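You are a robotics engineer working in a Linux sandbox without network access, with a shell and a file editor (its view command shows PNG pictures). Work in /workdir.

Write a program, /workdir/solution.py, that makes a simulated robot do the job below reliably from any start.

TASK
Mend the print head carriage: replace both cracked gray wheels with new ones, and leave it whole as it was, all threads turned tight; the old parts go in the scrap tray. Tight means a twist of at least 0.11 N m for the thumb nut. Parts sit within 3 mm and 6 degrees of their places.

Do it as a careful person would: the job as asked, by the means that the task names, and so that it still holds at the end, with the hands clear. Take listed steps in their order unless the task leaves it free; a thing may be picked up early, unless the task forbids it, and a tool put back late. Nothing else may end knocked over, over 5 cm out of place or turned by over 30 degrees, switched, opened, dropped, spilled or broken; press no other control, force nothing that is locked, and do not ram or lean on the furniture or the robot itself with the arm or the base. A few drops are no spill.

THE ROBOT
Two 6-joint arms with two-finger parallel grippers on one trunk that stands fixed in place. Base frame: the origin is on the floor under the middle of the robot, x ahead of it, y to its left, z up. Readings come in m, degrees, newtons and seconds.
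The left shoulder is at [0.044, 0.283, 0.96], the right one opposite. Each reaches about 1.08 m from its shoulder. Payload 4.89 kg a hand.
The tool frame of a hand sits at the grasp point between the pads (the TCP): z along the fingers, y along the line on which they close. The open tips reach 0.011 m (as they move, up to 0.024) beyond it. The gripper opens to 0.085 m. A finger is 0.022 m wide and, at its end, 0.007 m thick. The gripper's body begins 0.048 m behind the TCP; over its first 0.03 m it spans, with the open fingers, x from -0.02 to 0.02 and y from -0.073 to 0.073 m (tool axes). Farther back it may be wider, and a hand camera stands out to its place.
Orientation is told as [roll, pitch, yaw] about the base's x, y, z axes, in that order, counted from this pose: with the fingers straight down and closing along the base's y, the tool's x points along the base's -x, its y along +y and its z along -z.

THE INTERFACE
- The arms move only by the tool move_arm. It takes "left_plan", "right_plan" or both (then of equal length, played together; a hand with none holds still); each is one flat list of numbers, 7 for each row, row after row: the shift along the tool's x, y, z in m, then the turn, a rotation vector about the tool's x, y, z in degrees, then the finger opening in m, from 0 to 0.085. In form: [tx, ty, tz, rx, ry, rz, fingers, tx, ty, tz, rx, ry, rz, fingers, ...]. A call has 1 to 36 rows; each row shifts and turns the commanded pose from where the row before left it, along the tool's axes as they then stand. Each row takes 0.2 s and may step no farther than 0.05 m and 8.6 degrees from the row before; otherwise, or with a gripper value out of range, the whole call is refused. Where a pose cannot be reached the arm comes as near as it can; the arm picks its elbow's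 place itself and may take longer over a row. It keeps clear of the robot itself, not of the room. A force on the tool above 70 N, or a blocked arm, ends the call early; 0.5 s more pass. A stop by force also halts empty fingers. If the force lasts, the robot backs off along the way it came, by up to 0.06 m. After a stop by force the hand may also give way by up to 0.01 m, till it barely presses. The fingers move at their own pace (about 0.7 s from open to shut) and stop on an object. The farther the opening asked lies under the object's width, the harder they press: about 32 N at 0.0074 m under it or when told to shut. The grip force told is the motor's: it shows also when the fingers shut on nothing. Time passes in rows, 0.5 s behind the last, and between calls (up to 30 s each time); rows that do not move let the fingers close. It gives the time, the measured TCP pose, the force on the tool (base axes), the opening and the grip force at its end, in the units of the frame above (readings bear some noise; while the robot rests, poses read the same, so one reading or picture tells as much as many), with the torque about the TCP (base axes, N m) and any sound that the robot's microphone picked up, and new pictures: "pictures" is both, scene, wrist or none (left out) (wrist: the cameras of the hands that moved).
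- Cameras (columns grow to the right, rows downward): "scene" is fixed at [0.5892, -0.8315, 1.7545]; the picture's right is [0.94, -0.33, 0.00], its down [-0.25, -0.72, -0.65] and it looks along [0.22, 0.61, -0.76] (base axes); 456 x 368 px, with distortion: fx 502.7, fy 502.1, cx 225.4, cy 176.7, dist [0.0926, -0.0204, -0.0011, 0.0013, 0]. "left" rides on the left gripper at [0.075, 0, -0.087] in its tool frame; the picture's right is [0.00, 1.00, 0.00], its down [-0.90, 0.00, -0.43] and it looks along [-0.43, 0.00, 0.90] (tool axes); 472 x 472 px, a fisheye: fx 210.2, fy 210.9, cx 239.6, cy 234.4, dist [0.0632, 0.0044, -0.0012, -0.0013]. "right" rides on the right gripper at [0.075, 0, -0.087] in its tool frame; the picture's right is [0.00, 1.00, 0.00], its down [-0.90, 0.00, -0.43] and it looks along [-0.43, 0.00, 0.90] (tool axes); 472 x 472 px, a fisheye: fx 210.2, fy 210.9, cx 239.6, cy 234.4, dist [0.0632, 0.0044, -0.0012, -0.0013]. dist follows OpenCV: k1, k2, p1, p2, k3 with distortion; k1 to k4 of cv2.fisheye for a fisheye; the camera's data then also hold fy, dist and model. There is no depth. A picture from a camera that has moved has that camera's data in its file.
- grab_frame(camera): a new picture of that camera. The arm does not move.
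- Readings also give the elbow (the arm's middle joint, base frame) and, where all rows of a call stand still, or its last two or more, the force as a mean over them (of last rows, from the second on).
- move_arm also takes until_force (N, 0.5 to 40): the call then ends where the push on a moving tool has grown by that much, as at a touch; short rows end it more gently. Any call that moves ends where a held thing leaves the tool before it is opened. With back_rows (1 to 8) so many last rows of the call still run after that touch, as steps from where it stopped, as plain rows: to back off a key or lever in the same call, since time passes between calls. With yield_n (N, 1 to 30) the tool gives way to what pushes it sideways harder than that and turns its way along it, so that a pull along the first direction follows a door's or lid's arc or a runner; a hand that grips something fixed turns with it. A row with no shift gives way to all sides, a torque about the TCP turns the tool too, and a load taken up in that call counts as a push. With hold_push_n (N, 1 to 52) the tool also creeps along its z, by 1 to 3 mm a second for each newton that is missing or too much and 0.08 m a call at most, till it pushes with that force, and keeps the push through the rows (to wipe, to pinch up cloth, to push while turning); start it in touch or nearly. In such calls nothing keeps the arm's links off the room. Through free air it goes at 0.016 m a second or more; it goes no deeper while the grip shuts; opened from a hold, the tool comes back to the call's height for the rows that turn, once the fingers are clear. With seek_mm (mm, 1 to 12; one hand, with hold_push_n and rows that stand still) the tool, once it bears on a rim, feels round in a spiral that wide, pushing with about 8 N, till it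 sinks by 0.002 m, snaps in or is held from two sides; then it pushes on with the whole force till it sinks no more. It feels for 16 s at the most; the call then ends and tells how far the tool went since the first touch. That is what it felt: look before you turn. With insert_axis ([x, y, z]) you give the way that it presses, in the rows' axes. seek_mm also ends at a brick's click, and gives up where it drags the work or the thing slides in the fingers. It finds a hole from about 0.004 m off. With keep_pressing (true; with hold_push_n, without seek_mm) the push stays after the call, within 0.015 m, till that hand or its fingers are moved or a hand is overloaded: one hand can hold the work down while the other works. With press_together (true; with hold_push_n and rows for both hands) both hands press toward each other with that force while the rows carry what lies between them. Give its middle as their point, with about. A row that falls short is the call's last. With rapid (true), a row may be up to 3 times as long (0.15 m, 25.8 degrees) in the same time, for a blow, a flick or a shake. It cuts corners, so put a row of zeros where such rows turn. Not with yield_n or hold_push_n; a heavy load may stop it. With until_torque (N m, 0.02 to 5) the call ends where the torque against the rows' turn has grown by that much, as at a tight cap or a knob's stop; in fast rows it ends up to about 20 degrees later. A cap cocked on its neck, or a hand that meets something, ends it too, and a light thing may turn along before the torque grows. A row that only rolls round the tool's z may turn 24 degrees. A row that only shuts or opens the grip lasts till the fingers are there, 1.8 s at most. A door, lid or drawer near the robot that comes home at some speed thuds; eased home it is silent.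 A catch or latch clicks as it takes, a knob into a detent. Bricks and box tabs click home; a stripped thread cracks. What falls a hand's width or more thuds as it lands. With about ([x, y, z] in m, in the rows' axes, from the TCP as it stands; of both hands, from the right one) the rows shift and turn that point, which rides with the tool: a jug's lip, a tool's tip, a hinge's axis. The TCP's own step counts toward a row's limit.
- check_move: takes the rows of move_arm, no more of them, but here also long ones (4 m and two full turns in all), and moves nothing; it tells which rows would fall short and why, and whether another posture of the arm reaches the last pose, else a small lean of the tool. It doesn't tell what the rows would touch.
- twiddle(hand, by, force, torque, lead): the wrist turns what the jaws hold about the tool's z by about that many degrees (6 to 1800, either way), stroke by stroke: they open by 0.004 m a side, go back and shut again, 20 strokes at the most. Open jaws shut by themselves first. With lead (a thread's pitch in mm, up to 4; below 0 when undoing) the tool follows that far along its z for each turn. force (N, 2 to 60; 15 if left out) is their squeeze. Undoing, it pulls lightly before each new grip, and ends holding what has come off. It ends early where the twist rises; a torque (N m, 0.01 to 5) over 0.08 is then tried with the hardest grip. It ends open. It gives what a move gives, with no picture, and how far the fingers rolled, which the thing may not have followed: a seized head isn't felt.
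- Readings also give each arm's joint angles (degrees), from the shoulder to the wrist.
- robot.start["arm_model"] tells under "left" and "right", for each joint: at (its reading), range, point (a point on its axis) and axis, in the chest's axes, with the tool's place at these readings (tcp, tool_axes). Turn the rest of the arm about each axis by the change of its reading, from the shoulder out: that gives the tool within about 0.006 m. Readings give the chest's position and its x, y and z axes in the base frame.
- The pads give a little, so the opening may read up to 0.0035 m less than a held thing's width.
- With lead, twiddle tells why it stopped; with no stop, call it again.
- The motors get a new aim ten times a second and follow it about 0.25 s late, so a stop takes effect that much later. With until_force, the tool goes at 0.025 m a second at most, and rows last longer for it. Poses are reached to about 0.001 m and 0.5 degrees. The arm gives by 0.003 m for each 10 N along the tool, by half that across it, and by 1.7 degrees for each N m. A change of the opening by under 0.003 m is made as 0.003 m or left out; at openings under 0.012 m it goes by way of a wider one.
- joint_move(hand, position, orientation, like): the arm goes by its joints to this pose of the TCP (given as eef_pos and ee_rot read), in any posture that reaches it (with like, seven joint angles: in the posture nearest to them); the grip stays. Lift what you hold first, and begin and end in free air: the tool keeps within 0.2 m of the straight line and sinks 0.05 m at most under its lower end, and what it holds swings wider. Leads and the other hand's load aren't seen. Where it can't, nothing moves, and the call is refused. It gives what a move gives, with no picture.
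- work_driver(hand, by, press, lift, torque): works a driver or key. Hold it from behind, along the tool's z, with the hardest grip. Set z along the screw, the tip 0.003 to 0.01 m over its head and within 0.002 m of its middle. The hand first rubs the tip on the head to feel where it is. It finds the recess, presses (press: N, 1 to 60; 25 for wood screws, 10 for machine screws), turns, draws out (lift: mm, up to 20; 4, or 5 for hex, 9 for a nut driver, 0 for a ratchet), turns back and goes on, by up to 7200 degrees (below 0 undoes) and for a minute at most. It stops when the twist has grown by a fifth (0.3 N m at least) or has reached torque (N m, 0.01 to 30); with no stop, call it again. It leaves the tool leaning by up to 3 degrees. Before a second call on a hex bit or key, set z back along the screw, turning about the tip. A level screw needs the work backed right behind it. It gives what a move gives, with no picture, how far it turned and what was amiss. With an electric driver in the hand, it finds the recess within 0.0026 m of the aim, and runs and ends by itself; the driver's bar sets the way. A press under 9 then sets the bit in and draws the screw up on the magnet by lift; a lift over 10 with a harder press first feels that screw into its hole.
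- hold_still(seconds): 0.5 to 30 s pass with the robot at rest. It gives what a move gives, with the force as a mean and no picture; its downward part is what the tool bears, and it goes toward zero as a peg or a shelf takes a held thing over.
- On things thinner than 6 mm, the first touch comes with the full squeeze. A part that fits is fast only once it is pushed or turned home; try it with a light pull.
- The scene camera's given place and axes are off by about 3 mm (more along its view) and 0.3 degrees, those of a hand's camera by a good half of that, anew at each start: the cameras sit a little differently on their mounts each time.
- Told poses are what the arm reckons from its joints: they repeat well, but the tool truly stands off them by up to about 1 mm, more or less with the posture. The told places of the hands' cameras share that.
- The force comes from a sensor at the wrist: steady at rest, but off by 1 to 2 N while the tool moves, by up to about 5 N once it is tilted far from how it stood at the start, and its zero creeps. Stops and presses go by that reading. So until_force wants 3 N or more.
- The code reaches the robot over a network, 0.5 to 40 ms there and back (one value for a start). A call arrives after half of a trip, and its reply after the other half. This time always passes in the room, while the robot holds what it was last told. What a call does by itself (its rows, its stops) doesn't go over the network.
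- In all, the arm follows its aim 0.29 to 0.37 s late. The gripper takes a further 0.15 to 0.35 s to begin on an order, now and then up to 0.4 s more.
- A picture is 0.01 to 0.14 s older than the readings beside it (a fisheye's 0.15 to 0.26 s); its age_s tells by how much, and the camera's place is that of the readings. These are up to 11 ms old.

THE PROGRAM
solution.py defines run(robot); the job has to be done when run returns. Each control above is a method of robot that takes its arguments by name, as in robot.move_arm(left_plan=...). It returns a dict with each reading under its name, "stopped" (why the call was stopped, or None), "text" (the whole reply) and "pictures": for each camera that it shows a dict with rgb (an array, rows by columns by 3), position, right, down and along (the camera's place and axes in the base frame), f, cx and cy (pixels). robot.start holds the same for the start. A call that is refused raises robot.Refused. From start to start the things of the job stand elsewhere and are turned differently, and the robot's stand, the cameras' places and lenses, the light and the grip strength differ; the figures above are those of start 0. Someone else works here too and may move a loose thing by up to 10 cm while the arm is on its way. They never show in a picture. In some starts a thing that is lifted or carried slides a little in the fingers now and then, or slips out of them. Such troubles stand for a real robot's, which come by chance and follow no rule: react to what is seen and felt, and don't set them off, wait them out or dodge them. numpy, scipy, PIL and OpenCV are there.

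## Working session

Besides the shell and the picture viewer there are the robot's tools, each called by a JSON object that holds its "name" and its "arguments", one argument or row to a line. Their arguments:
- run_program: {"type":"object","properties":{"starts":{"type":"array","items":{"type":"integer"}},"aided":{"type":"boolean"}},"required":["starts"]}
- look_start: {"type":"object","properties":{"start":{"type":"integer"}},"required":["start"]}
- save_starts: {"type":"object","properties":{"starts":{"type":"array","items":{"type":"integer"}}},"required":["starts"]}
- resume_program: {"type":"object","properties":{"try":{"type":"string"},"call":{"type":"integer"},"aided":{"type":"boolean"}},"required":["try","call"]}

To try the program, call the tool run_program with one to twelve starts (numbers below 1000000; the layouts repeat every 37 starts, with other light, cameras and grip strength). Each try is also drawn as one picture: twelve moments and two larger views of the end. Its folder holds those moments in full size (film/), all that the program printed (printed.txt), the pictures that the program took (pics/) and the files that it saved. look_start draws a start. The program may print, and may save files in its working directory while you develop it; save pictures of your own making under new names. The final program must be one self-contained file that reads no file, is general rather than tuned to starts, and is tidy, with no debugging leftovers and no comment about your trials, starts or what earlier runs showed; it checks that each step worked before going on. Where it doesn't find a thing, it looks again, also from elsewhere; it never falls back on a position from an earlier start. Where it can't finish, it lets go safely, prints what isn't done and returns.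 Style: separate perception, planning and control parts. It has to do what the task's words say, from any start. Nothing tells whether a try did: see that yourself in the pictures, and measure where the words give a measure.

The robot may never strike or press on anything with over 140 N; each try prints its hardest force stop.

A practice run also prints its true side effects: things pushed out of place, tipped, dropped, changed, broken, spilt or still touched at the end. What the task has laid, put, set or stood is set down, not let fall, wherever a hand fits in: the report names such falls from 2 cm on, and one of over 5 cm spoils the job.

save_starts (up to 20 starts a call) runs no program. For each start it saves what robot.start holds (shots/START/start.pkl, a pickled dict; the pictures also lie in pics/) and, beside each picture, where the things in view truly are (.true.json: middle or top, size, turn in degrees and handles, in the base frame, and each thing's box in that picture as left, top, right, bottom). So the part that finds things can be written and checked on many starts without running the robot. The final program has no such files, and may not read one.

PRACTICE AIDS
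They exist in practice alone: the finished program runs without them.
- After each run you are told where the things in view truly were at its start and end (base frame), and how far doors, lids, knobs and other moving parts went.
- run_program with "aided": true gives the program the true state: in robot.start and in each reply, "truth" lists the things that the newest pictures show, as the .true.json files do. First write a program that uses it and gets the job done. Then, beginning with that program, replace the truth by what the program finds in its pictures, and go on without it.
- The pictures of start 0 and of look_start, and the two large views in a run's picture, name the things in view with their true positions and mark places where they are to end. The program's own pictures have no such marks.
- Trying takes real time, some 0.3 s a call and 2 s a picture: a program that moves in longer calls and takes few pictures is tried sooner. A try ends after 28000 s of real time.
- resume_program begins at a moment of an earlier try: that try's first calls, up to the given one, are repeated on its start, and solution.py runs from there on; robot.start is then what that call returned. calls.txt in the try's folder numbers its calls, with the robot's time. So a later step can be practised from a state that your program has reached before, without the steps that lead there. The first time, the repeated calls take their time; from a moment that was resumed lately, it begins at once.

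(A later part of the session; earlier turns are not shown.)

```bash
cd /workdir && wc -l src/* && cat src/a_head.py
```

```text
  208 src/a_head.py
  188 src/b_see.py
  285 src/c_find.py
  200 src/d_plan.py
  218 src/e_arm.py
  607 src/f_job.py
 1706 total
"""Mend the print head carriage: swap its two cracked wheels for new ones."""
import itertools
import math
import random
from dataclasses import dataclass

import cv2
import numpy as np
from scipy import ndimage, optimize
from scipy.sparse import csgraph
from scipy.spatial import KDTree
from scipy.spatial.transform import Rotation

# ======================================================================================
# The parts. Lengths in m, angles in degrees, heights above the table.
# ======================================================================================

TABLE = 0.74
UP = np.array([0.0, 0.0, 1.0])

BASE_SIZE = np.array([0.100, 0.086])
BASE_TOP = 0.0095
STUDS = np.array([[0.028, 0.0203], [-0.028, 0.0203], [0.0, -0.0203]])  # in the carriage's frame
STUD_TOP = 0.058
BLOCK = np.array([0.0, 0.010])  # the grip block on the front plate, in the carriage's frame
NUT_TIGHT, NUT_FREE = 0.056, 0.0606  # a nut's top when it is down, and when it is off its thread
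TIGHT = 0.19  # N m as felt: the 0.11 asked, plus the thread's drag under the push, plus a margin
TRAY_INSIDE = np.array([0.100, 0.075])
TRAY_FLOOR = 0.004


def turned(yaw):
    """The 2 x 2 matrix of a turn by yaw."""
    c, s = math.cos(math.radians(yaw)), math.sin(math.radians(yaw))
    return np.array([[c, -s], [s, c]])


def toward(angle):
    return turned(angle)[:, 0]


def wrap(angle, period=360.0):
    return (angle + period / 2) % period - period / 2


def bearing(vector):
    return math.degrees(math.atan2(vector[1], vector[0]))


def distance(a, b):
    return float(np.hypot(a[0] - b[0], a[1] - b[1]))


def at_height(xy, height):
    """Points in the base frame, this high above the table."""
    xy = np.asarray(xy, float)
    return np.concatenate([xy, np.full(xy.shape[:-1] + (1,), TABLE + height)], -1)


@dataclass
class Pose:
    """Where a thing stands on the table."""
    xy: np.ndarray
    yaw: float = 0.0

    def point(self, local):
        return self.xy + np.asarray(local) @ turned(self.yaw).T

    def points(self, local):
        return np.column_stack([self.point(local[:, :2]), TABLE + local[:, 2]])

    def local(self, xy):
        return (xy - self.xy) @ turned(self.yaw)


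def cylinder(radius, bottom, top, centre=(0.0, 0.0)):
    """A convex solid is the hull of its points."""
    ring = np.array([centre + radius * toward(a) for a in np.arange(0, 360, 7.5)])
    return np.vstack([np.insert(ring, 2, z, axis=1) for z in (bottom, top)])


def box(centre, size, bottom, top):
    return np.array([[centre[0] + a * size[0], centre[1] + b * size[1], z]
                     for a in (-0.5, 0.5) for b in (-0.5, 0.5) for z in (bottom, top)])


def fill_hull(image, places, value):
    """Paint the convex hull of these (row, column) places."""
    cv2.fillConvexPoly(image, cv2.convexHull(np.round(16 * places[:, ::-1]).astype(np.int32)), value, shift=4)


def slab(length, width, corner, profile):
    """A slab with round corners and a profile of (inset, height) pairs."""
    points = []
    for inset, z in profile:
        for k, (sx, sy) in enumerate([(1, 1), (-1, 1), (-1, -1), (1, -1)]):
            for a in np.linspace(0, np.pi / 2, 7) + k * np.pi / 2:
                points.append([sx * (length / 2 - corner) + (corner - inset) * math.cos(a),
                               sy * (width / 2 - corner) + (corner - inset) * math.sin(a), z])
    return np.array(points)


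@dataclass(frozen=True, eq=False)
class Kind:
    name: str
    width: float  # across the grip
    radius: float  # of the room it takes up on the table
    hold: float  # how far above its underside the finger tips take it
    middle: float  # how far above its underside the middle of its grip lies
    seat: float  # where its underside comes to rest on a stud
    solids: list  # its convex pieces, the one to be gripped first


NUT = Kind("thumb nut", 0.025, 0.013, 0.0025, 0.0075, 0.049,
           [cylinder(0.01255, 0.003, 0.012), cylinder(0.0075, 0, 0.003)])
PLATE = Kind("front plate", 0.014, 0.039, 0.007, 0.011, 0.041,
             [box((0, 0), (0.014, 0.024), 0.003, 0.019),
              np.vstack([cylinder(0.0085, 0, 0.003, stud - BLOCK)[::3] for stud in STUDS])])
SPACER = Kind("spacer", 0.012, 0.006, 0.002, 0.0055, 0.030, [cylinder(0.006, 0, 0.011)])
OLD_WHEEL, NEW_WHEEL = (
    Kind(name, 0.024, 0.012, 0.002, 0.0055, 0.019,
         [np.vstack([cylinder(0.012, 0.0025, 0.0085), cylinder(0.009, 0, 0.011)])])
    for name in ("cracked wheel", "new wheel"))


BASE_SOLID = slab(*BASE_SIZE, 0.0102, [(0.002, 0), (0, 0.002), (0, 0.0085), (0.001, BASE_TOP)])
NUT_SOLIDS = [cylinder(0.01255, 0.047, NUT_TIGHT, stud) for stud in STUDS]
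LUGS = [box((x, -0.031), (0.012, 0.014), BASE_TOP, 0.018) for x in (-0.042, 0.042)]
POSTS = ([cylinder(0.0025, 0.019, STUD_TOP, stud) for stud in STUDS]
         + [cylinder(0.006, BASE_TOP, 0.019, stud) for stud in STUDS]
         + [kind.solids[0] + [*STUDS[2], kind.seat] for kind in (NEW_WHEEL, SPACER)])
TRAY_SOLIDS = ([box((0, 0), TRAY_INSIDE, 0, TRAY_FLOOR)]
               + [box((x, 0), (0.005, 0.085), 0, 0.022) for x in (-0.0525, 0.0525)]
               + [box((0, y), (0.110, 0.005), 0, 0.022) for y in (-0.04, 0.04)])


@dataclass(frozen=True, eq=False)
class Station:
    """A place on the carriage at which the hand works, in the carriage's frame."""
    spot: np.ndarray
    closing: float  # the fingers clear the grip block when they close within 30 degrees of this
    camera: float  # from this side the hand's camera sees the most of the base


AT_STUDS = [Station(STUDS[0], 106, 196), Station(STUDS[1], 74, -16), Station(STUDS[2], 0, 90)]
AT_BLOCK = Station(BLOCK, 0, 270)


@dataclass(eq=False)
class Part:
    kind: Kind
    station: Station
    pose: Pose = None  # where it was last known to lie; None while it is on the carriage
    top: float = NUT_TIGHT  # of a nut on its stud, as last felt
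    fallen: bool = False  # it may be anywhere, and any way up

    @property
    def seat(self):
        """Where its underside is while it is on the carriage."""
        return self.top - 0.012 if self.kind is NUT else self.kind.seat

    def lose(self, xy):
        self.pose, self.fallen = Pose(xy), True


@dataclass
class Lie:
    """How a part lies: the middle of its grip in the base frame, and its axes."""
    kind: Kind
    centre: np.ndarray
    axes: np.ndarray

    @classmethod
    def tilted(cls, kind, centre, tilt, yaw):
        return cls(kind, centre, Rotation.from_euler("yz", [tilt, yaw], degrees=True).as_matrix())

    @classmethod
    def standing(cls, kind, pose, floor=0.0):
        return cls.tilted(kind, at_height(pose.xy, floor + kind.middle), 0, pose.yaw)

    @property
    def pose(self):
        return Pose(self.centre[:2], bearing(self.axes[:, 0]))

    @property
    def solids(self):
        return [self.centre + (solid - self.kind.middle * UP) @ self.axes.T for solid in self.kind.solids]

    @property
    def bottom(self):
        return min(solid[:, 2].min() for solid in self.solids) - TABLE

    @property
    def tilt(self):
        """0 upright, 90 on its side, 180 upside down."""
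        return abs(wrap(math.degrees(math.acos(np.clip(self.axes[2, 2], -1, 1))), self.period))

    @property
    def on_side(self):
        return 30 < self.tilt < 150

    @property
    def period(self):
        """Wheels and spacers are alike on both faces."""
        return 360 if self.kind in (NUT, PLATE) else 180

    def moved(self, shift, turn=(0.0, 0.0, 0.0)):
        return Lie(self.kind, self.centre + shift, Rotation.from_rotvec(turn).as_matrix() @ self.axes)
```

```bash
cd /workdir && cat src/e_arm.py
```

```text
# ======================================================================================
# Control
# ======================================================================================

class Missed(Exception):
    """A step did not work out this time."""


def orientation(yaw, pitch=0.0, roll=0.0):
    return Rotation.from_euler("xyz", [roll, pitch, yaw], degrees=True).as_matrix() * [-1, 1, -1]


@dataclass
class Load:
    """A part in the hand."""
    part: Part
    scene: Scene  # all else
    hold: float  # how far above its underside the finger tips are
    turn: float  # its yaw less that of the hand


class Arm:
    """One arm, told in terms of its finger tips: their place, their height, the hand's yaw."""

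    def __init__(self, robot, side):
        self.robot, self.side, self.reach = robot, side, Reach(side)
        self.reading = robot.start
        self.opening = 0.085
        self.lean = 0.0
        self.load = None
        self.mount = np.zeros(6)  # how the camera really sits on the hand
        self.level = 0.0  # how much too high the arm reckons its finger tips

    def read(self, name):
        return np.array(self.reading[f"{self.side}_{name}"], float)

    @property
    def tips(self):
        roll, pitch, yaw = self.read("ee_rot")
        return self.read("eef_pos") + TIP * orientation(yaw, pitch, roll)[:, 2]

    @property
    def xy(self):
        return self.tips[:2]

    @property
    def height(self):
        return self.tips[2] - TABLE - self.level

    @property
    def yaw(self):
        """Counted on through full turns, as the wrist does."""
        joints = self.read("joint angles")
        rough = self.reach.sign * (joints[6] - joints[0])
        return rough + wrap(self.read("ee_rot")[2] - rough)

    @property
    def width(self):
        return float(self.read("grip_width"))

    @property
    def twist(self):
        """The torque against a clockwise turn."""
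        return float(self.read("wrist_torque")[2])

    def row(self, down=0.0, roll=0.0):
        return [0.0, 0.0, down, 0.0, 0.0, roll, self.opening]

    def rolls(self, angle, pace=24.0):
        """Rows that turn the hand clockwise about its fingers."""
        n = math.ceil(abs(angle) / pace)
        return [self.row(roll=angle / n) for _ in range(n)]

    def still(self, n=2):
        return [self.row()] * n

    def play(self, rows, **guard):
        """Run the rows. True if the guard ended them."""
        for k in range(0, len(rows), 36):
            plan = {f"{self.side}_plan": [float(v) for row in rows[k:k + 36] for v in row]}
            self.reading = self.robot.move_arm(**plan, pictures="none", **guard)
            if self.load and self.width < self.opening + 0.005:
                part, self.load = self.load.part, None
                part.lose(self.xy)
                raise Missed(f"the {part.kind.name} slipped out of the fingers")
            stopped = self.reading["stopped"]
            if stopped and not guard and (self.load or "held thing" not in stopped):
                raise Missed(stopped)
            if stopped:
                return True
        return False

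    def move(self, xy, height, yaw=None, lean=None, pace=0.04, still=1, **guard):
        """Go there in a straight line. A lean is outward when the camera is on the far side."""
        (roll0, pitch0, _), yaw0 = self.read("ee_rot"), self.yaw
        yaw = yaw0 if yaw is None else yaw
        self.lean = self.lean if lean is None else lean
        tcp = at_height(xy, height + self.level) - TIP * orientation(yaw, self.lean)[:, 2]
        shift = tcp - self.read("eef_pos")
        n = max(1, math.ceil(max(np.linalg.norm(shift) / pace, abs(self.lean - pitch0) / 4)))
        if self.lean and abs(pitch0) > 2:
            n = max(n, math.ceil(abs(yaw - yaw0) / 6))
        spare = yaw - yaw0 - float(np.clip(yaw - yaw0, -6 * n, 6 * n))
        before, after = (spare, 0.0) if self.lean else (0.0, spare)
        rows = self.rolls(-before)
        axes = orientation(yaw0, pitch0, roll0) @ Rotation.from_euler("z", -before, degrees=True).as_matrix()
        for t in np.arange(1, n + 1) / n:
            following = orientation(yaw0 + before + (yaw - yaw0 - spare) * t,
                                    pitch0 + (self.lean - pitch0) * t, roll0 * (1 - t))
            turn = Rotation.from_matrix(axes.T @ following).as_rotvec(degrees=True)
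            rows.append([*(axes.T @ shift / n), *turn, self.opening])
            axes = following
        return self.play(rows + self.rolls(-after) + self.still(still), **guard)

    def rise(self, height=CARRY):
        if self.height < height - 0.003:
            self.move(self.xy, height, pace=0.008 if self.load else 0.02, still=0)

    def ready(self, opening):
        """Rise, and only then let the fingers go to this opening."""
        self.rise()
        self.opening = opening

    def travel(self, xy, yaw, height=CARRY, lean=0.0):
        """Go there clear of the things on the table, and come to rest."""
        self.rise()
        if self.load:
            for corner in self.load.scene.route(self.reach, self.xy, xy, self.load.part.kind.radius):
                self.move(corner, CARRY, None if lean or self.lean else yaw, pace=0.025, still=0)
        self.move(xy, height, yaw, lean, pace=0.025 if self.load else 0.04, still=2)
        if distance(self.xy, xy) > 0.006:
            raise Missed(f"the {self.side} hand fell short of its aim")

    def poise(self, xy, height, yaw):
        """Stand exactly there. The arm ignores tiny steps, so corrections ride on steps down."""
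        for _ in range(3):
            for above in (0.006, 0.003, 0.0):
                self.move(xy, height + above, yaw, pace=0.01)
            if distance(self.xy, xy) < 0.0003:
                return

    def descend(self, height):
        """Go straight down through what should be free air."""
        for _ in range(2):
            self.move(self.xy, height, pace=0.005, still=0, until_force=4)
            if self.height < height + 0.002:
                return
        raise Missed("something is in the way of the hand")

    def touch(self, height, beyond=0.004):
        """Feel down to a little under this height. The height of the touch, or None."""
        for _ in range(2):
            if not self.move(self.xy, height - beyond, pace=0.002, still=0, until_force=3.5):
                return None
            if self.height < height + 0.002:
                break
        return self.height

    def seek(self):
        """Feel for the stud with the held part, then take the push off."""
        if not self.play(self.still(), hold_push_n=8, seek_mm=2):
            self.play([self.row(down=-0.004)])
        self.move(self.xy, self.height + 0.0025)

    def jaws(self, opening):
        self.opening = max(0.0, opening)
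        self.play(self.still(1))

    def grip(self, width):
        """Shut the fingers on something of this width. False if they find nothing like it."""
        self.jaws(width - 0.010)
        return abs(self.width - width) < 0.003

    def let_go(self, clearance=0.008):
        self.load = None
        self.jaws(min(0.085, self.width + clearance))

    def weight(self):
        """The downward force on the hand at rest."""
        self.play(self.still(4))
        return -float(self.read("mean force")[2])

    def mean_twist(self, count, **guard):
        readings = []
        for _ in range(count):
            self.play(self.still(1), **guard)
            readings.append(self.twist)
        return float(np.mean(readings))

    def look(self):
        picture = self.robot.grab_frame(camera=self.side)["pictures"][self.side]
        return View(picture, self.mount, 0.0 if self.load else self.width)

    def look_at(self, xy, height, side=1):
        """A view with the camera nearly over this place and the fingers to one side of it."""
        if not self.load:
            self.ready(0.05)
        place = self.reach.clamp(xy + 0.06 * toward(self.reach.heading(xy) + 90 * side), height)
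        self.travel(place, self.reach.heading(place) + 90 * side, height)
        return self.look()

    def look_round(self, xy):
        """Four views of a place, from all sides."""
        self.ready(0.085)
        place, views = self.reach.clamp(xy), []
        side = 1 if self.yaw > self.reach.heading(self.xy) else -1
        for turn in (135, 45, -45, -135):
            self.travel(place, self.reach.heading(place) + side * turn)
            views.append(self.look())
        return views

    def rest(self):
        """Out of the way, beside the table."""
        place = np.array([0.5, 0.55 * self.reach.sign])
        self.rise(0.12)
        self.travel(place, self.reach.heading(place), 0.24)
```

```bash
cd /workdir && cat src/d_plan.py
```

```text
# ======================================================================================
# Planning
# ======================================================================================

TIP = 0.0245  # from the TCP to the tips of nearly shut fingers
CARRY = 0.076  # at this height of the tips, what they hold clears the studs
STROKE = 336  # the turn that the wrist makes in one go


def corner_drop(lean):
    """How far the lower corner of a leaning finger tip lies under its middle."""
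    return 0.011 * math.sin(math.radians(lean))


class Reach:
    """Where one arm gets to, with its fingers pointing down or leaning outward."""

    def __init__(self, side):
        self.sign = 1 if side == "left" else -1
        self.foot = np.array([0.06, 0.42 * self.sign])

    def radius(self, xy):
        return np.linalg.norm(xy - self.foot, axis=-1)

    @staticmethod
    def limit(lean=0.0, height=CARRY):
        """How far from the arm's foot the finger tips get with the elbow still a little bent."""
        s, c = math.sin(math.radians(lean)), math.cos(math.radians(lean))
        hand = 0.242 + TIP
        wrist_rise = TABLE + height + hand * c - 0.1 * s - 0.96
        return math.hypot(math.sqrt(0.795 ** 2 - wrist_rise ** 2) + hand * s + 0.1 * c, 0.134)

    def lean(self, xy):
        """The least lean with which the hand works at this place; infinite if none will do."""
        return next((lean for lean in (0, 12, 18, 24, 30, 36) if self.radius(xy) <= self.limit(lean)),
                    math.inf)

    def clamp(self, xy, height=CARRY):
        """The nearest place that the upright hand gets to."""
        return self.foot + (xy - self.foot) * min(1.0, self.limit(0, height) / self.radius(xy))

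    def heading(self, xy):
        """The hand's yaw there with the wrist in the middle of its range, camera toward the robot."""
        return bearing(xy - self.foot) + self.sign * math.degrees(math.asin(0.134 / self.radius(xy)))

    def yaw_like(self, xy, yaw, period=360.0):
        """Of the yaws equal to this one but for the period, the one that suits the wrist best."""
        middle = self.heading(xy)
        return middle + float(np.clip(wrap(yaw - middle, period), -170, 170))


def outside_of(pose, size, xy):
    """How far places lie outside a rectangle."""
    return np.linalg.norm(np.maximum(np.abs(pose.local(xy)) - np.asarray(size) / 2, 0), axis=-1)


class Ground:
    """The table top: where parts can be laid aside, and where the carriage can be slid to."""

    def __init__(self, grid, bare, carriage, tray, wheels):
        things = [(carriage.xy, 0.1), (tray.xy, 0.09)] + [(wheel.xy, 0.025) for wheel in wheels]
        for xy, radius in things:
            bare = bare | (np.linalg.norm(grid - xy, axis=-1) < radius)
        room = ndimage.distance_transform_edt(np.pad(bare, 1))[1:-1, 1:-1]
        self.xy, self.room = grid[bare], room[bare] * distance(grid[0, 0], grid[0, 1])
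        self.front = min(xy[0] for xy, _ in things) - 0.02
        self.tree = KDTree(self.xy)

    def bears(self, xy):
        return self.tree.query(xy, distance_upper_bound=0.02)[0] < 0.02

    def free_spot(self, kind, reach, carriage, tray, taken, helper=None, to_tip=False):
        """A place for a part near the carriage or, with a helper, between the two arms. To tip a
        part over, the leaning hand needs room, most of all on the robot's side."""
        xy, extra = self.xy, 0.02 if to_tip else max(0.0, kind.radius - 0.013)
        from_carriage = np.linalg.norm(xy - carriage.xy, axis=1)
        fit = (reach.radius(xy) < reach.limit() - 0.012) & (from_carriage > 0.12 + extra)
        fit &= outside_of(tray, TRAY_INSIDE, xy) > 0.05 + extra
        for place, radius in taken:
            fit &= np.linalg.norm(xy - place, axis=1) > 0.045 + radius + extra
        if to_tip:
            inward = (reach.foot - xy) / reach.radius(xy)[:, None]
            for back in (0.05, 0.1, 0.15):
                fit &= np.linalg.norm(xy + back * inward - carriage.xy, axis=1) > 0.11
        cost = from_carriage if helper is None else helper.radius(xy) + 0.3 * from_carriage
        cost = cost + 10 * np.maximum(0.06 + extra - self.room, 0) + 3 * np.maximum(self.front - xy[:, 0], 0)
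        fit &= self.room > 0.03 + extra
        return xy[fit][np.argmin(cost[fit])] if fit.any() else None

    def working_pose(self, reach, carriage, tray, taken):
        """The nearest free pose of the carriage in which the upright hand gets to every stud."""
        def spare_reach(pose):
            return reach.limit() - reach.radius(pose.point(STUDS)).max()

        if spare_reach(carriage) > 0.006:
            return carriage
        outline = BASE_SOLID[:28, :2]
        outline = np.vstack([outline, (outline + np.roll(outline, 1, 0)) / 2])
        places = self.xy[self.room > 0.06]
        for xy in places[np.argsort(np.linalg.norm(places - carriage.xy, axis=1))[:3000]]:
            pose = Pose(xy, carriage.yaw)
            gaps = [outside_of(pose, BASE_SIZE, place) - radius for place, radius in taken]
            gaps.append(outside_of(tray, TRAY_INSIDE, pose.point(outline)).min())
            if spare_reach(pose) > 0.012 and min(gaps) > 0.012:
                return pose
        return None


@dataclass
class Grip:
    xy: np.ndarray
    height: float
    yaw: float
    opening: float


class Scene:
    """Everything whose place is known, as solids and as a map of heights in mm cells."""
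    CORNER = np.array([0.3, -0.8])
    # The underside of a finger: across its width, outward from its pad, and up from its tip.
    FINGER = np.array([[x, out, up] for x in np.linspace(-0.011, 0.011, 7) for out, up in (
        (0, 0), (0.0035, 0), (0.007, 0), (0.01, 0.012), (0.013, 0.024), (0.017, 0.036), (0.023, 0.04))])

    def __init__(self, ground, carriage, tray, parts):
        self.bears, self.carriage, self.tray = ground.bears, carriage, tray
        self.orange, self.gray = [], [carriage.points(solid) for solid in POSTS]
        for part in parts:
            if part.pose:
                lie = Lie.standing(part.kind, part.pose, float(self.floor(part.pose.xy)))
            else:
                lie = Lie.standing(part.kind, Pose(carriage.point(part.station.spot), carriage.yaw), part.seat)
            (self.orange if part.kind is NUT else self.gray).extend(lie.solids)
        solids = [carriage.points(solid) for solid in [BASE_SOLID] + LUGS]
        solids += [tray.points(solid) for solid in TRAY_SOLIDS] + self.orange + self.gray
        self.heights = np.zeros((1000, 1800), np.float32)
        for solid in sorted(solids, key=lambda solid: solid[:, 2].max()):
            fill_hull(self.heights, (solid[:, :2] - self.CORNER) * 1000, solid[:, 2].max() - TABLE)

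    def look_up(self, values, xy):
        cells = np.clip(np.round((xy - self.CORNER) * 1000).astype(int), 0, np.array(values.shape) - 1)
        return values[cells[..., 0], cells[..., 1]]

    def floor(self, xy):
        return (BASE_TOP * (outside_of(self.carriage, BASE_SIZE, xy) == 0)
                + TRAY_FLOOR * (outside_of(self.tray, TRAY_INSIDE, xy) == 0))

    def lowest(self, xy, yaw, opening, margin):
        """How far down the finger tips can go there."""
        across, out, up = self.FINGER.T
        local = np.column_stack([across * (1 + margin / 0.011), opening / 2 + out + margin * (out > 0)])
        return float(np.max(self.look_up(self.heights, Pose(xy, yaw).point([local, -local])) - up))

    def is_roomy(self, lie):
        """Whether the part lies on the table with room for the open fingers to turn round it."""
        return lie.bottom < 0.004 and all(
            self.lowest(lie.centre[:2], yaw, 0.044, 0.001) <= 0 for yaw in range(0, 180, 15))

    def grip_for(self, lie):
        """The upright grip that best keeps clear of all else and meets the part squarely, or None."""
        axis = lie.axes[:, 1 if lie.kind is PLATE else 2]
        middle, options = lie.centre[2] - TABLE, []
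        for yaw, slack, aside in itertools.product(range(0, 180, 10), (0.004, 0.0025, 0.0012), range(-8, 9, 4)):
            closing = toward(yaw + 90)
            opening = np.ptp(lie.solids[0][:, :2] @ closing) + 2 * slack
            xy = lie.centre[:2] + 0.001 * aside * toward(yaw)
            height = max(self.lowest(xy, yaw, opening, slack / 2) + 0.0015, middle - 0.004)
            if height < middle + 0.002:
                along = abs(axis[:2] @ closing)
                skew = min(along, math.sqrt(max(0.0, 1 - along ** 2)) + 0.2)
                cost = 2 * skew + 0.06 * abs(aside) - 250 * slack + 100 * height + 0.3 * random.random()
                options.append((cost, Grip(xy, height, yaw, opening)))
        return min(options, key=lambda option: option[0], default=(0, None))[1]

    def way_out(self, lie, grip):
        """The least shift that brings a gripped part out from under whatever overhangs it."""
        points = np.vstack(lie.solids)
        for length, angle in itertools.product(np.arange(0, 0.025, 0.003), range(0, 360, 20)):
            shift = length * toward(angle)
            if (np.all(self.look_up(self.heights, points[:, :2] + shift) < points[:, 2] - TABLE + 0.005)
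                    and self.lowest(grip.xy + shift, grip.yaw, grip.opening, 0) < grip.height + 0.002):
                return shift
        return np.zeros(2)

    def route(self, reach, start, goal, radius):
        """The corners of a way on which a load passes over other things as little as can be."""
        covered = cv2.distanceTransform((self.heights == 0).astype(np.uint8), cv2.DIST_L2, 5) < 1000 * radius + 4
        nodes = np.array([end + (r + radius) * toward(a) for end in (start, goal)
                          for r in (0.033, 0.06, 0.1) for a in range(0, 360, 20)])
        nodes = np.vstack([start, goal, nodes[(reach.radius(nodes) < reach.limit()) & self.bears(nodes)]])
        legs = nodes[None] - nodes[:, None]
        points = nodes[:, None, None] + np.linspace(0, 1, 60)[:, None] * legs[:, :, None]
        cost = np.linalg.norm(legs, axis=-1) * (1 + 10 * self.look_up(covered, points).mean(-1)) + 0.03
        following = csgraph.dijkstra(cost, indices=1, return_predecessors=True)[1]
        corners, k = [], following[0]
        while k != 1:
            corners.append(nodes[k])
            k = following[k]
        return corners
```

```bash
cd /workdir && sed -n 1,330p src/f_job.py
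```

```text
class Job:
    """The steps of the repair. Each raises Missed unless it has seen or felt that it worked."""

    def __init__(self, robot):
        self.arms = [Arm(robot, "left"), Arm(robot, "right")]
        self.arm = self.main = self.arms[0]
        self.nuts = [Part(NUT, station) for station in AT_STUDS]
        self.plate = Part(PLATE, AT_BLOCK)
        self.spacers, self.old_wheels, self.new_wheels = (
            [Part(kind, station) for station in AT_STUDS[:2]] for kind in (SPACER, OLD_WHEEL, NEW_WHEEL))
        self.parts = self.nuts + [self.plate] + self.spacers + self.old_wheels + self.new_wheels
        self.carriage = self.home = self.tray = self.ground = None
        self.bias = np.zeros(2)  # from the carriage's base to where light and shadow show it
        self.offset = np.zeros(2)  # from where a stud is seen to where the hand feels it
        self.contact = None  # the hand's last touch on a stud: station, place, directions felt
        self.bad_spots = []
        self.scrapped = 0
        self.attempt = 0

    def steps(self):
        yield "find the carriage, the tray and the new wheels", self.survey, ()
        yield "measure the carriage", self.measure, ()
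        yield "bring the carriage within reach", self.bring_within_reach, ()
        yield "feel the height of the nuts", self.gauge, ()
        for part in self.nuts + [self.plate] + self.spacers:
            yield f"take off a {part.kind.name}", self.remove, (part,)
        for part in self.old_wheels:
            yield "put a cracked wheel in the scrap tray", self.scrap, (part,)
        for part in self.new_wheels + self.spacers + [self.plate]:
            yield f"put on a {part.kind.name}", self.fit, (part,)
        for part in self.nuts:
            yield "screw on a thumb nut", self.screw_on, (part,)
        for part in self.nuts:
            yield "tighten a thumb nut", self.tighten, (part,)
        yield "set the carriage back in its place", self.put_back, ()

    def carry_out(self, step, arguments):
        for self.attempt in range(6):
            try:
                self.clear_hand()
                step(*arguments)
                return True
            except Missed as reason:
                print(f"Trying again: {reason}")
        return False

    def clear_hand(self):
        """After a miss: lay down what is held, let go of anything else and rise."""
        arm = self.arm
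        if arm.load and arm.height < CARRY - 0.003 and outside_of(self.carriage, BASE_SIZE, arm.xy) == 0:
            self.draw_off()
        if arm.load:
            self.lay_aside(arm.load.part)
        if arm.height < CARRY - 0.003:
            arm.let_go()
            arm.rise()

    def withdraw(self):
        try:
            self.clear_hand()
        except Missed:
            if self.arm.load:
                self.arm.touch(self.arm.load.hold)
            self.arm.let_go()
        self.arm.rest()

    def use(self, arm):
        if arm is not self.arm:
            self.arm.rest()
            self.arm = arm

    # ---- Finding things --------------------------------------------------------------

    def survey(self):
        views, side = [], (-1) ** self.attempt
        for arm, places in zip(self.arms[::-1], ([-0.25, -0.05], [0.55, 0.37, 0.17])):
            self.use(arm)
            views += [arm.look_at(np.array([0.78, y]), 0.2, side * arm.reach.sign) for y in places]
        self.carriage, self.tray = (
            max((find(view, view.place, 0.3) for view in views), key=lambda found: found[1])[0]
            for find in (find_carriage, find_tray))
        if self.carriage is None or self.tray is None:
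            raise Missed("the carriage or the tray is not to be seen")
        wheels = [pose for pose in find_new_wheels(views) if self.is_loose(pose)][:2]
        if len(wheels) < 2:
            raise Missed("the new wheels are not to be seen")
        for part, pose in zip(self.new_wheels, wheels):
            part.pose = pose
        self.ground = Ground(*table_top(views), self.carriage, self.tray, wheels)
        self.main = min(self.arms, key=lambda arm: arm.reach.radius(self.carriage.point(STUDS)).max())

    def is_loose(self, pose):
        """Whether a part seen there lies on the table itself."""
        return (outside_of(self.carriage, BASE_SIZE, pose.xy) > 0.003
                and outside_of(self.tray, TRAY_INSIDE, pose.xy) > 0.005)

    def taken(self, but=None):
        return [(part.pose.xy, part.kind.radius) for part in self.parts if part.pose and part is not but]

    def scene(self, but):
        return Scene(self.ground, self.carriage, self.tray, [part for part in self.parts if part is not but])

    def arm_for(self, xy):
        if self.main.reach.lean(xy) <= 24:
            return self.main
        return min(self.arms, key=lambda arm: arm.reach.radius(xy))

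    def track(self, name, find, near):
        """Look for a thing where it is expected, then from higher up and along the table."""
        side = (1 if self.arm.yaw > self.arm.reach.heading(self.arm.xy) else -1) * (-1) ** self.attempt
        for _ in range(3):
            pose = find(self.arm.look_at(near, 0.1, side), near)
            if pose and distance(pose.xy, near) < 0.03:
                return pose
            for aside in (0.0, -0.15, 0.15, -0.3, 0.3):
                if pose is None:
                    side = -side
                    place = np.array([near[0], np.clip(near[1] + aside, -0.45, 0.75)])
                    pose = find(self.arm.look_at(place, 0.18, side), place)
            if pose is None:
                break
            near = pose.xy
        raise Missed(f"the {name} is not to be seen")

    def locate(self, part, arm=None):
        """Find a part that stands on the table, near where it was."""
        def find(view, near):
            poses = [pose for pose in find_parts(view, part.kind, near, 0.2)
                     if self.is_loose(pose) and self.ground.bears(pose.xy)
                     and distance(pose.xy, part.pose.xy) < 0.13
                     and all(distance(pose.xy, xy) > radius + 0.004 for xy, radius in self.taken(part))]
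            return min(poses, key=lambda pose: distance(pose.xy, near), default=None)

        self.use(arm or self.arm_for(part.pose.xy))
        part.pose = self.track(part.kind.name, find, part.pose.xy)
        return Lie.standing(part.kind, part.pose)

    def inspect(self, part, near):
        """Look at a place from all sides. How the part lies there or thereabouts, or None."""
        for _ in range(3):
            self.use(self.arm_for(near))
            views = self.arm.look_round(near)
            pose, share = max((fit_base(view, self.seen_base()) for view in views), key=lambda fit: fit[1])
            if share > 0.45:
                self.carriage, self.contact = Pose(pose.xy - self.bias, pose.yaw), None
            lie = find_fallen(views, part.kind, self.scene(part), near)
            if lie is None or distance(lie.centre, near) < 0.03:
                return lie
            near = lie.centre[:2]
        return None

    def search(self, part):
        """Find a fallen part. None if it is back on its stud."""
        stud = self.carriage.point(part.station.spot)
        lie = self.inspect(part, part.pose.xy)
        if lie is None and distance(part.pose.xy, stud) < 0.02 and self.attempt % 2:
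            return None  # there it would not stand out from the stack
        for y in sorted((-0.35, -0.1, 0.15, 0.4, 0.65), key=lambda y: abs(y - part.pose.xy[1])):
            if lie is None:
                place = np.array([0.82, y])
                self.use(self.arm_for(place))
                views = [self.arm.look_at(place, 0.18, side) for side in (1, -1)]
                points = spot_fallen(views, part.kind, self.scene(part), place, 0.3)
                lie = next(filter(None, (self.inspect(part, point[:2]) for point in points)), None)
        if lie is None:
            raise Missed(f"the {part.kind.name} is not to be seen")
        part.pose = lie.pose
        return None if distance(lie.centre, stud) < 0.004 and lie.bottom < STUD_TOP - 0.003 else lie

    def locate_tray(self):
        self.tray = self.track("tray", lambda view, near: find_tray(view, near, 0.2)[0], self.tray.xy)

    def locate_carriage(self):
        last = self.carriage
        self.carriage = self.track(
            "carriage", lambda view, near: find_carriage(view, near, 0.2, last.yaw)[0], last.xy)
        self.contact = None

    def measure(self):
        """Walk the camera round the carriage: that fixes both its pose and the camera's mount."""
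        self.use(self.main)
        self.locate_carriage()
        arm, views = self.arm, []
        for turn, height in ((0, 0.13), (135, CARRY), (45, CARRY), (-45, CARRY), (-135, CARRY)):
            place = arm.reach.clamp(self.carriage.xy, height)
            arm.travel(place, arm.reach.heading(place) + turn + 10 * self.attempt - 10, height)
            views.append(arm.look())
        pose, mount, bias, share = calibrate(views, self.carriage)
        if share < 0.55:
            raise Missed("the views of the carriage do not agree")
        self.carriage, self.home, arm.mount, self.bias = pose, pose, mount, bias

    def gauge(self):
        """A tight nut's top is at a known height, which sets the arm's own reckoning right."""
        top = self.touch_nut(self.nuts[2], 0)
        if abs(top - NUT_TIGHT) > 0.003:
            raise Missed("the thumb nut is not felt where it is seen")
        self.arm.level += top - NUT_TIGHT

    def seen_base(self):
        return Pose(self.carriage.xy + self.bias, self.carriage.yaw)

    def glance(self):
        """The carriage's pose as seen from here, and the share of its outline that agrees."""
        pose, share = fit_base(self.arm.look(), self.seen_base())
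        return Pose(pose.xy - self.bias, pose.yaw), share

    def stands_unmoved(self):
        pose, share = self.glance()
        return share > 0.25 and distance(pose.xy, self.carriage.xy) < 0.004

    def sight(self, station):
        """Hover over a station and measure the carriage afresh. Where the hand is to go for it."""
        arm = self.arm
        for _ in range(3):
            place = arm.reach.clamp(self.carriage.point(station.spot))
            arm.travel(place, arm.reach.yaw_like(place, self.carriage.yaw + station.camera + 180))
            pose, share = self.glance()
            if share > 0.45:
                self.carriage = pose
                self.learn_offset()
                xy = pose.point(station.spot) + self.offset
                if arm.reach.radius(xy) > arm.reach.limit() + 0.01:
                    raise Missed("the carriage stands too far out")
                return xy
            opening = arm.opening
            self.locate_carriage()
            arm.opening = opening
        raise Missed("the carriage cannot be measured")

    def learn_offset(self):
        """The light carriage gives way to the hand, so it now shows where the hand really was."""
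        if self.contact:
            (station, xy, directions), self.contact = self.contact, None
            for direction in map(toward, directions):
                miss = (xy - self.carriage.point(station.spot) - self.offset) @ direction
                if abs(miss) < 0.003:
                    self.offset = self.offset + 0.4 * miss * direction

    def grip_yaw(self, station):
        return self.arm.reach.yaw_like(self.carriage.point(station.spot),
                                       self.carriage.yaw + station.closing - 90, 180)

    # ---- Loose parts -----------------------------------------------------------------

    def leaning_yaw(self, xy, lean):
        """The camera goes on the side away from the card, or on top of a leaning hand."""
        reach = self.arm.reach
        side = 1 if self.arm.yaw > reach.heading(self.arm.xy) else -1
        return reach.heading(xy) + (165 * side if lean else 0)

    def carry(self, part, hold=None):
        """Note that the part is in the fingers."""
        turn = (part.pose or self.carriage).yaw - self.arm.yaw
        self.arm.load = Load(part, self.scene(part), part.kind.hold if hold is None else hold, turn)

    def seize(self, part, hold=None):
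        """Shut the fingers on a part, whichever way it lies between them."""
        self.arm.jaws(0.0)
        if self.arm.width < 0.008:
            raise Missed(f"the fingers missed the {part.kind.name}")
        self.carry(part, hold)

    def lower_onto(self, part, yaw, lean=0.0):
        """Bring open fingers down round a part on the table."""
        ahead = -min(0.007, 0.0004 * lean) * toward(yaw)
        self.arm.ready(0.044)
        self.arm.travel(part.pose.xy + ahead, yaw, lean=lean)
        self.arm.descend(part.kind.hold + corner_drop(lean))

    def lift(self, part, lean):
        """Take a part off the table, only to carry it."""
        if lean == math.inf:
            raise Missed(f"the {part.kind.name} lies out of reach")
        self.lower_onto(part, self.leaning_yaw(part.pose.xy, lean), lean)
        self.seize(part)
        self.arm.rise()

    def pluck(self, part, lie):
        """Take a part from among other things, only to carry it."""
        arm, scene = self.arm, self.scene(part)
        grip = scene.grip_for(lie)
        if grip is None:
            raise Missed(f"the fingers cannot get at the {part.kind.name}")
        arm.ready(grip.opening)
        arm.travel(grip.xy, arm.reach.yaw_like(grip.xy, grip.yaw, 180))
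        arm.poise(grip.xy, CARRY - 0.006, arm.yaw)
        arm.descend(grip.height)
        self.seize(part, grip.height - lie.bottom)
        arm.move(arm.xy + scene.way_out(lie, grip), arm.height + 0.002, pace=0.003)
        self.draw_off()

    def relay(self, part, lie, spot):
        """Move a part to a better spot. One that is on its side gets its top face toward the robot."""
        arm = self.arm
        lean = max(arm.reach.lean(part.pose.xy), arm.reach.lean(spot))
        if lean:
            self.lift(part, lean)
            self.set_down(part, spot)
        else:
            self.pluck(part, lie)
            turn = arm.reach.heading(spot) + 180 - bearing(lie.axes[:, 2]) if lie.on_side else 0
            self.set_down(part, spot, yaw=arm.reach.yaw_like(spot, arm.yaw + turn, lie.period))

    def tip_over(self, part, lie):
        """Take a part with the hand leaning one way and set it down with the hand leaning the other
        way. The side that faced the robot ends on top."""
        arm, lean = self.arm, 35
        yaw, height = arm.reach.heading(part.pose.xy), corner_drop(lean) + 0.001
        below = height - (lie.centre[2] - TABLE)
        past = (0.0025 + below * math.cos(math.radians(lean))) / math.sin(math.radians(lean))
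        arm.ready(part.kind.width + 0.014)
        arm.travel(part.pose.xy + max(0.0, past) * toward(yaw), yaw, lean=-lean)
        arm.descend(height)
        self.seize(part)
        self.set_down(part, part.pose.xy, lean=45)

    def make_ready(self, part):
        """See to it that a loose part stands upright, with room round it, near the main arm."""
        part.fallen |= self.attempt > 1
        for _ in range(8):
            lie = self.search(part) if part.fallen else self.locate(part)
            if lie is None:
                part.pose, part.fallen, part.top = None, False, NUT_FREE
                return
            arm, xy, upright = self.arm, part.pose.xy, lie.tilt < 30
            if upright and not self.main.reach.lean(xy) and self.scene(part).is_roomy(lie):
                part.fallen = False
```

```bash
cd /workdir && sed -n 331,610p src/f_job.py
```

```text
                return
            if part.kind is PLATE and not upright:
                raise Missed("the front plate has tipped over")
            spot = self.spot_for(part, None if arm is self.main else arm.reach, not upright)
            askew = wrap(bearing(-lie.axes[:, 2]) - arm.reach.heading(xy), lie.period) if lie.on_side else 0
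            if not upright and arm is self.main and distance(xy, spot) < 0.02 and abs(askew) < 25:
                self.tip_over(part, lie)
            else:
                self.relay(part, lie, spot)
        raise Missed(f"the {part.kind.name} does not come to stand upright")

    def pick_up(self, part):
        """Take a part off the table with two grips at right angles, which centre it in the hand."""
        self.use(self.main)
        arm, kind, xy = self.arm, part.kind, part.pose.xy
        middle = arm.reach.heading(xy)
        if kind is PLATE:
            last = arm.reach.yaw_like(xy, part.pose.yaw + self.grip_yaw(AT_BLOCK) - self.carriage.yaw)
        else:
            last = middle + 45
        turn = math.copysign(90, last - middle)
        self.lower_onto(part, last - turn)
        opening = arm.opening
        if not arm.grip(0.024 if kind is PLATE else kind.width):
            raise Missed(f"the fingers missed the {kind.name}")
        arm.jaws(opening)
        arm.play(arm.rolls(-turn) + arm.still())
        if not arm.grip(kind.width):
            raise Missed(f"the fingers missed the {kind.name}")
        self.carry(part)
        arm.rise()

    def spot_for(self, part, helper=None, to_tip=False):
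        taken = self.taken(part) + [(xy, 0.0) for xy in self.bad_spots]
        spot = self.ground.free_spot(part.kind, self.main.reach, self.carriage, self.tray, taken, helper, to_tip)
        if spot is None:
            raise Missed(f"there is no room for the {part.kind.name}")
        return spot

    def set_down(self, part, xy, floor=0.0, yaw=None, lean=0.0):
        """Let go of the held part once it is felt to stand on the floor expected there."""
        arm, load = self.arm, self.arm.load
        lean = max(lean, arm.lean, arm.reach.lean(xy))
        if lean == math.inf:
            raise Missed(f"the place for the {part.kind.name} is out of reach")
        arm.travel(xy, self.leaning_yaw(xy, lean) if yaw is None else yaw, lean=lean)
        self.bad_spots.append(xy)
        height = floor + load.hold + corner_drop(lean)
        arm.descend(height + 0.012)
        felt = arm.touch(height, 0.004 + load.hold)
        if felt is None or felt > height + 0.009:
            raise Missed(f"the {part.kind.name} does not stand there")
        self.bad_spots.pop()
        part.pose = Pose(arm.xy, arm.yaw + load.turn)
        arm.let_go()
        arm.rise()

    def lay_aside(self, part, helper=None):
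        if helper is None and self.arm is not self.main:
            helper = self.arm.reach
        self.set_down(part, self.spot_for(part, helper))

    # ---- Parts on the studs ----------------------------------------------------------

    def grip_on_stud(self, part):
        arm, kind = self.arm, part.kind
        arm.ready(kind.width + 0.008)
        xy = self.sight(part.station)
        arm.poise(xy, 0.066, self.grip_yaw(part.station))
        arm.descend(part.seat + kind.hold)
        if not arm.grip(kind.width):
            part.lose(xy)
            raise Missed(f"the {kind.name} is not on its stud")
        self.contact = part.station, arm.xy, [arm.yaw + 90]

    def draw_off(self):
        """Lift the held part clear of the studs. If the carriage comes too, set it down again."""
        arm, part = self.arm, self.arm.load.part
        height, unloaded = arm.height, arm.weight()
        arm.move(arm.xy, CARRY, pace=0.004, still=0)
        if arm.weight() - unloaded > 1.2 and not self.stands_unmoved():
            arm.move(arm.xy, height, pace=0.003)
            part.pose = None
            arm.let_go()
            raise Missed(f"the {part.kind.name} takes the carriage with it")

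    def take(self, part):
        """Get a part into the main hand, wherever it is."""
        if part.pose:
            self.make_ready(part)
        if part.pose:
            self.pick_up(part)
            return
        self.use(self.main)
        if part.kind is NUT:
            self.unscrew(part)
        self.grip_on_stud(part)
        self.carry(part)
        self.draw_off()

    def remove(self, part):
        if part.pose:
            self.make_ready(part)
        if part.pose is None:
            self.take(part)
            self.lay_aside(part)

    def scrap(self, part):
        def is_in_tray():
            self.locate_tray()
            return count_scrapped(self.arm.look(), self.tray) > self.scrapped

        self.use(self.main)
        if part.fallen and self.attempt < 3 or not is_in_tray():
            self.bring_to_tray(part)
            if not is_in_tray():
                part.fallen = True
                raise Missed("the cracked wheel is not in the tray")
        self.scrapped += 1

    def bring_to_tray(self, part):
        nearest = min(self.arms, key=lambda arm: arm.reach.radius(self.tray.xy))
        self.take(part)
        if nearest is not self.main and self.main.reach.lean(self.tray.xy + [0.015, 0]) > 18:
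            self.lay_aside(part, nearest.reach)
            self.locate(part, nearest)
            self.lift(part, nearest.reach.lean(part.pose.xy))
        self.locate_tray()
        outward = toward(self.arm.reach.heading(self.tray.xy))
        self.set_down(part, self.tray.xy + (0.016, -0.012)[self.scrapped] * outward, TRAY_FLOOR)

    def fit(self, part):
        self.take(part)
        arm, kind = self.arm, part.kind
        xy = self.sight(part.station)
        seated = kind.seat + kind.hold
        arm.poise(xy, STUD_TOP + 0.005 + kind.hold, self.grip_yaw(part.station))
        felt = arm.touch(seated)
        if felt is not None and felt > seated + 0.004:
            arm.seek()
            felt = arm.touch(seated)
        if felt is None and self.stands_unmoved():  # the part has slid up in the fingers
            felt = seated
        if felt is None or felt > seated + 0.004 or distance(arm.xy, xy) > 0.004:
            raise Missed(f"the {kind.name} does not go down on its stud")
        self.contact = part.station, arm.xy, [0, 90]
        part.pose, part.top = None, NUT_FREE
        arm.let_go()
        arm.rise()

    # ---- The nuts --------------------------------------------------------------------

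    def touch_nut(self, nut, sense):
        """Set the finger tips on a nut's top, either side of the stud, with the wrist wound up for
        a stroke clockwise (sense 1) or back (-1). The height of that top."""
        arm = self.arm
        arm.ready(0.010)
        xy = self.sight(nut.station)
        arm.poise(xy, NUT_FREE + 0.004, arm.reach.heading(xy) + STROKE / 2 * sense)
        top = arm.touch(NUT_TIGHT)
        if top is None:
            nut.lose(xy)
            raise Missed("the thumb nut is not on its stud")
        return top

    def spin(self, nut, sense):
        """Run a slack nut along its thread with a light push, till it is down or rises no more."""
        arm, push = self.arm, 0.002 + 0.0005 * min(self.attempt, 2)
        tops = [self.touch_nut(nut, sense)]
        arm.move(arm.xy, tops[0] + 0.003)
        while True:
            down = arm.height - tops[-1] + push + (0.0004 if sense > 0 else -0.0002)
            arm.play([arm.row(down)] + arm.rolls(STROKE * sense) + arm.still())
            nut.top = arm.height
            tops.append(nut.top)
            if sense > 0:
                done = nut.top < NUT_TIGHT + 0.0003
            else:
                done = tops[-2] > NUT_FREE - 0.0005 and nut.top - tops[-2] < 0.0003
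            if done or len(tops) > 4 and sense * (tops[-5] - nut.top) < 0.001:
                break
            arm.play([arm.row(-push - 0.003), arm.row()] + arm.rolls(-STROKE * sense) + arm.still())
        arm.play([arm.row(-push - 0.008)])

    def wrench(self, nut, sense):
        """One stroke on a nut with a hard push, which also holds the carriage on the table. The
        finger tips slip before the thread can strip. True once the nut is felt tight, or loose."""
        arm, push = self.arm, min(52, 40 + 4 * self.attempt)
        self.touch_nut(nut, sense)
        zero, done = arm.mean_twist(4), False
        arm.play(arm.still(8), hold_push_n=push)

        def as_wanted(reading):
            return reading - zero > TIGHT if sense > 0 else zero - reading < 0.07

        for k in range(STROKE // 24):
            arm.play(arm.rolls(24 * sense, 12) + arm.still(1), hold_push_n=push)
            if (sense > 0 or k > 0) and as_wanted(arm.twist) and as_wanted(arm.mean_twist(2, hold_push_n=push)):
                done = True
                break
        nut.top = arm.height
        arm.play([arm.row(-0.0002 * push - 0.003)] * 2)
        return done

    def unscrew(self, nut):
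        if self.attempt % 3 == 2:  # a nut that has only just caught its thread does not turn back
            self.spin(nut, 1)
        if nut.top < NUT_TIGHT + 0.001 and not self.wrench(nut, -1):
            raise Missed("the thumb nut does not come loose")
        self.spin(nut, -1)
        if nut.top < NUT_FREE - 0.001:
            raise Missed("the thumb nut does not come up")

    def screw_on(self, nut):
        if nut.pose or self.attempt == 3:
            self.fit(nut)
        self.spin(nut, 1)
        if nut.top > NUT_TIGHT + 0.001:
            raise Missed("the thumb nut does not run down")

    def tighten(self, nut):
        if not any(self.wrench(nut, 1) for _ in range(3)):
            raise Missed("the thumb nut does not get tight")
        if nut.top > NUT_TIGHT + 0.001:
            raise Missed("the thumb nut is stuck above the plate")

    # ---- The carriage as a whole -----------------------------------------------------

    def slide(self, goal):
        """Slide the whole carriage over the table by one of its tight nuts."""
        arm = self.arm
        nut = min(self.nuts, key=lambda n: max(arm.reach.radius(pose.point(n.station.spot))
                                               for pose in (self.carriage, goal)))
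        self.grip_on_stud(nut)
        turn = float(np.clip(wrap(goal.yaw - self.carriage.yaw), -60, 60))
        yaw, target = self.carriage.yaw + turn, goal.point(nut.station.spot)
        pace = min(0.004, (distance(arm.xy, target + self.offset) + 1e-4) / (abs(turn) / 3 + 1))
        arm.move(target + self.offset, arm.height + 0.0003, arm.yaw + turn, pace=pace)
        arm.let_go()
        self.carriage, self.contact = Pose(target - turned(yaw) @ nut.station.spot, yaw), None
        self.sight(nut.station)
        if wrap(yaw - self.carriage.yaw) > 3:  # the nut has turned instead of the carriage
            self.tighten(nut)

    def bring_within_reach(self):
        for _ in range(3):
            goal = self.ground.working_pose(self.arm.reach, self.carriage, self.tray, self.taken())
            if goal is None:
                break
            if goal is self.carriage:
                return
            self.slide(goal)
        raise Missed("the carriage does not come within reach")

    def put_back(self):
        self.sight(min(AT_STUDS, key=lambda at: self.arm.reach.radius(self.carriage.point(at.spot))))
        for _ in range(3):
            if (distance(self.carriage.xy, self.home.xy) < 0.0025
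                    and abs(wrap(self.carriage.yaw - self.home.yaw)) < 3):
                return
            self.slide(self.home)
        raise Missed("the carriage is not in its place")


def run(robot):
    job = Job(robot)
    steps = list(job.steps())
    try:
        while steps and job.carry_out(*steps[0][1:]):
            steps.pop(0)
    except robot.Refused as refusal:
        print(f"The robot refused a move: {refusal}")
    try:
        job.withdraw()
    except (Missed, robot.Refused) as reason:
        print(f"The hand is not clear: {reason}")
    print("Not done: " + "; ".join(step[0] for step in steps) if steps else "The carriage is mended.")
```

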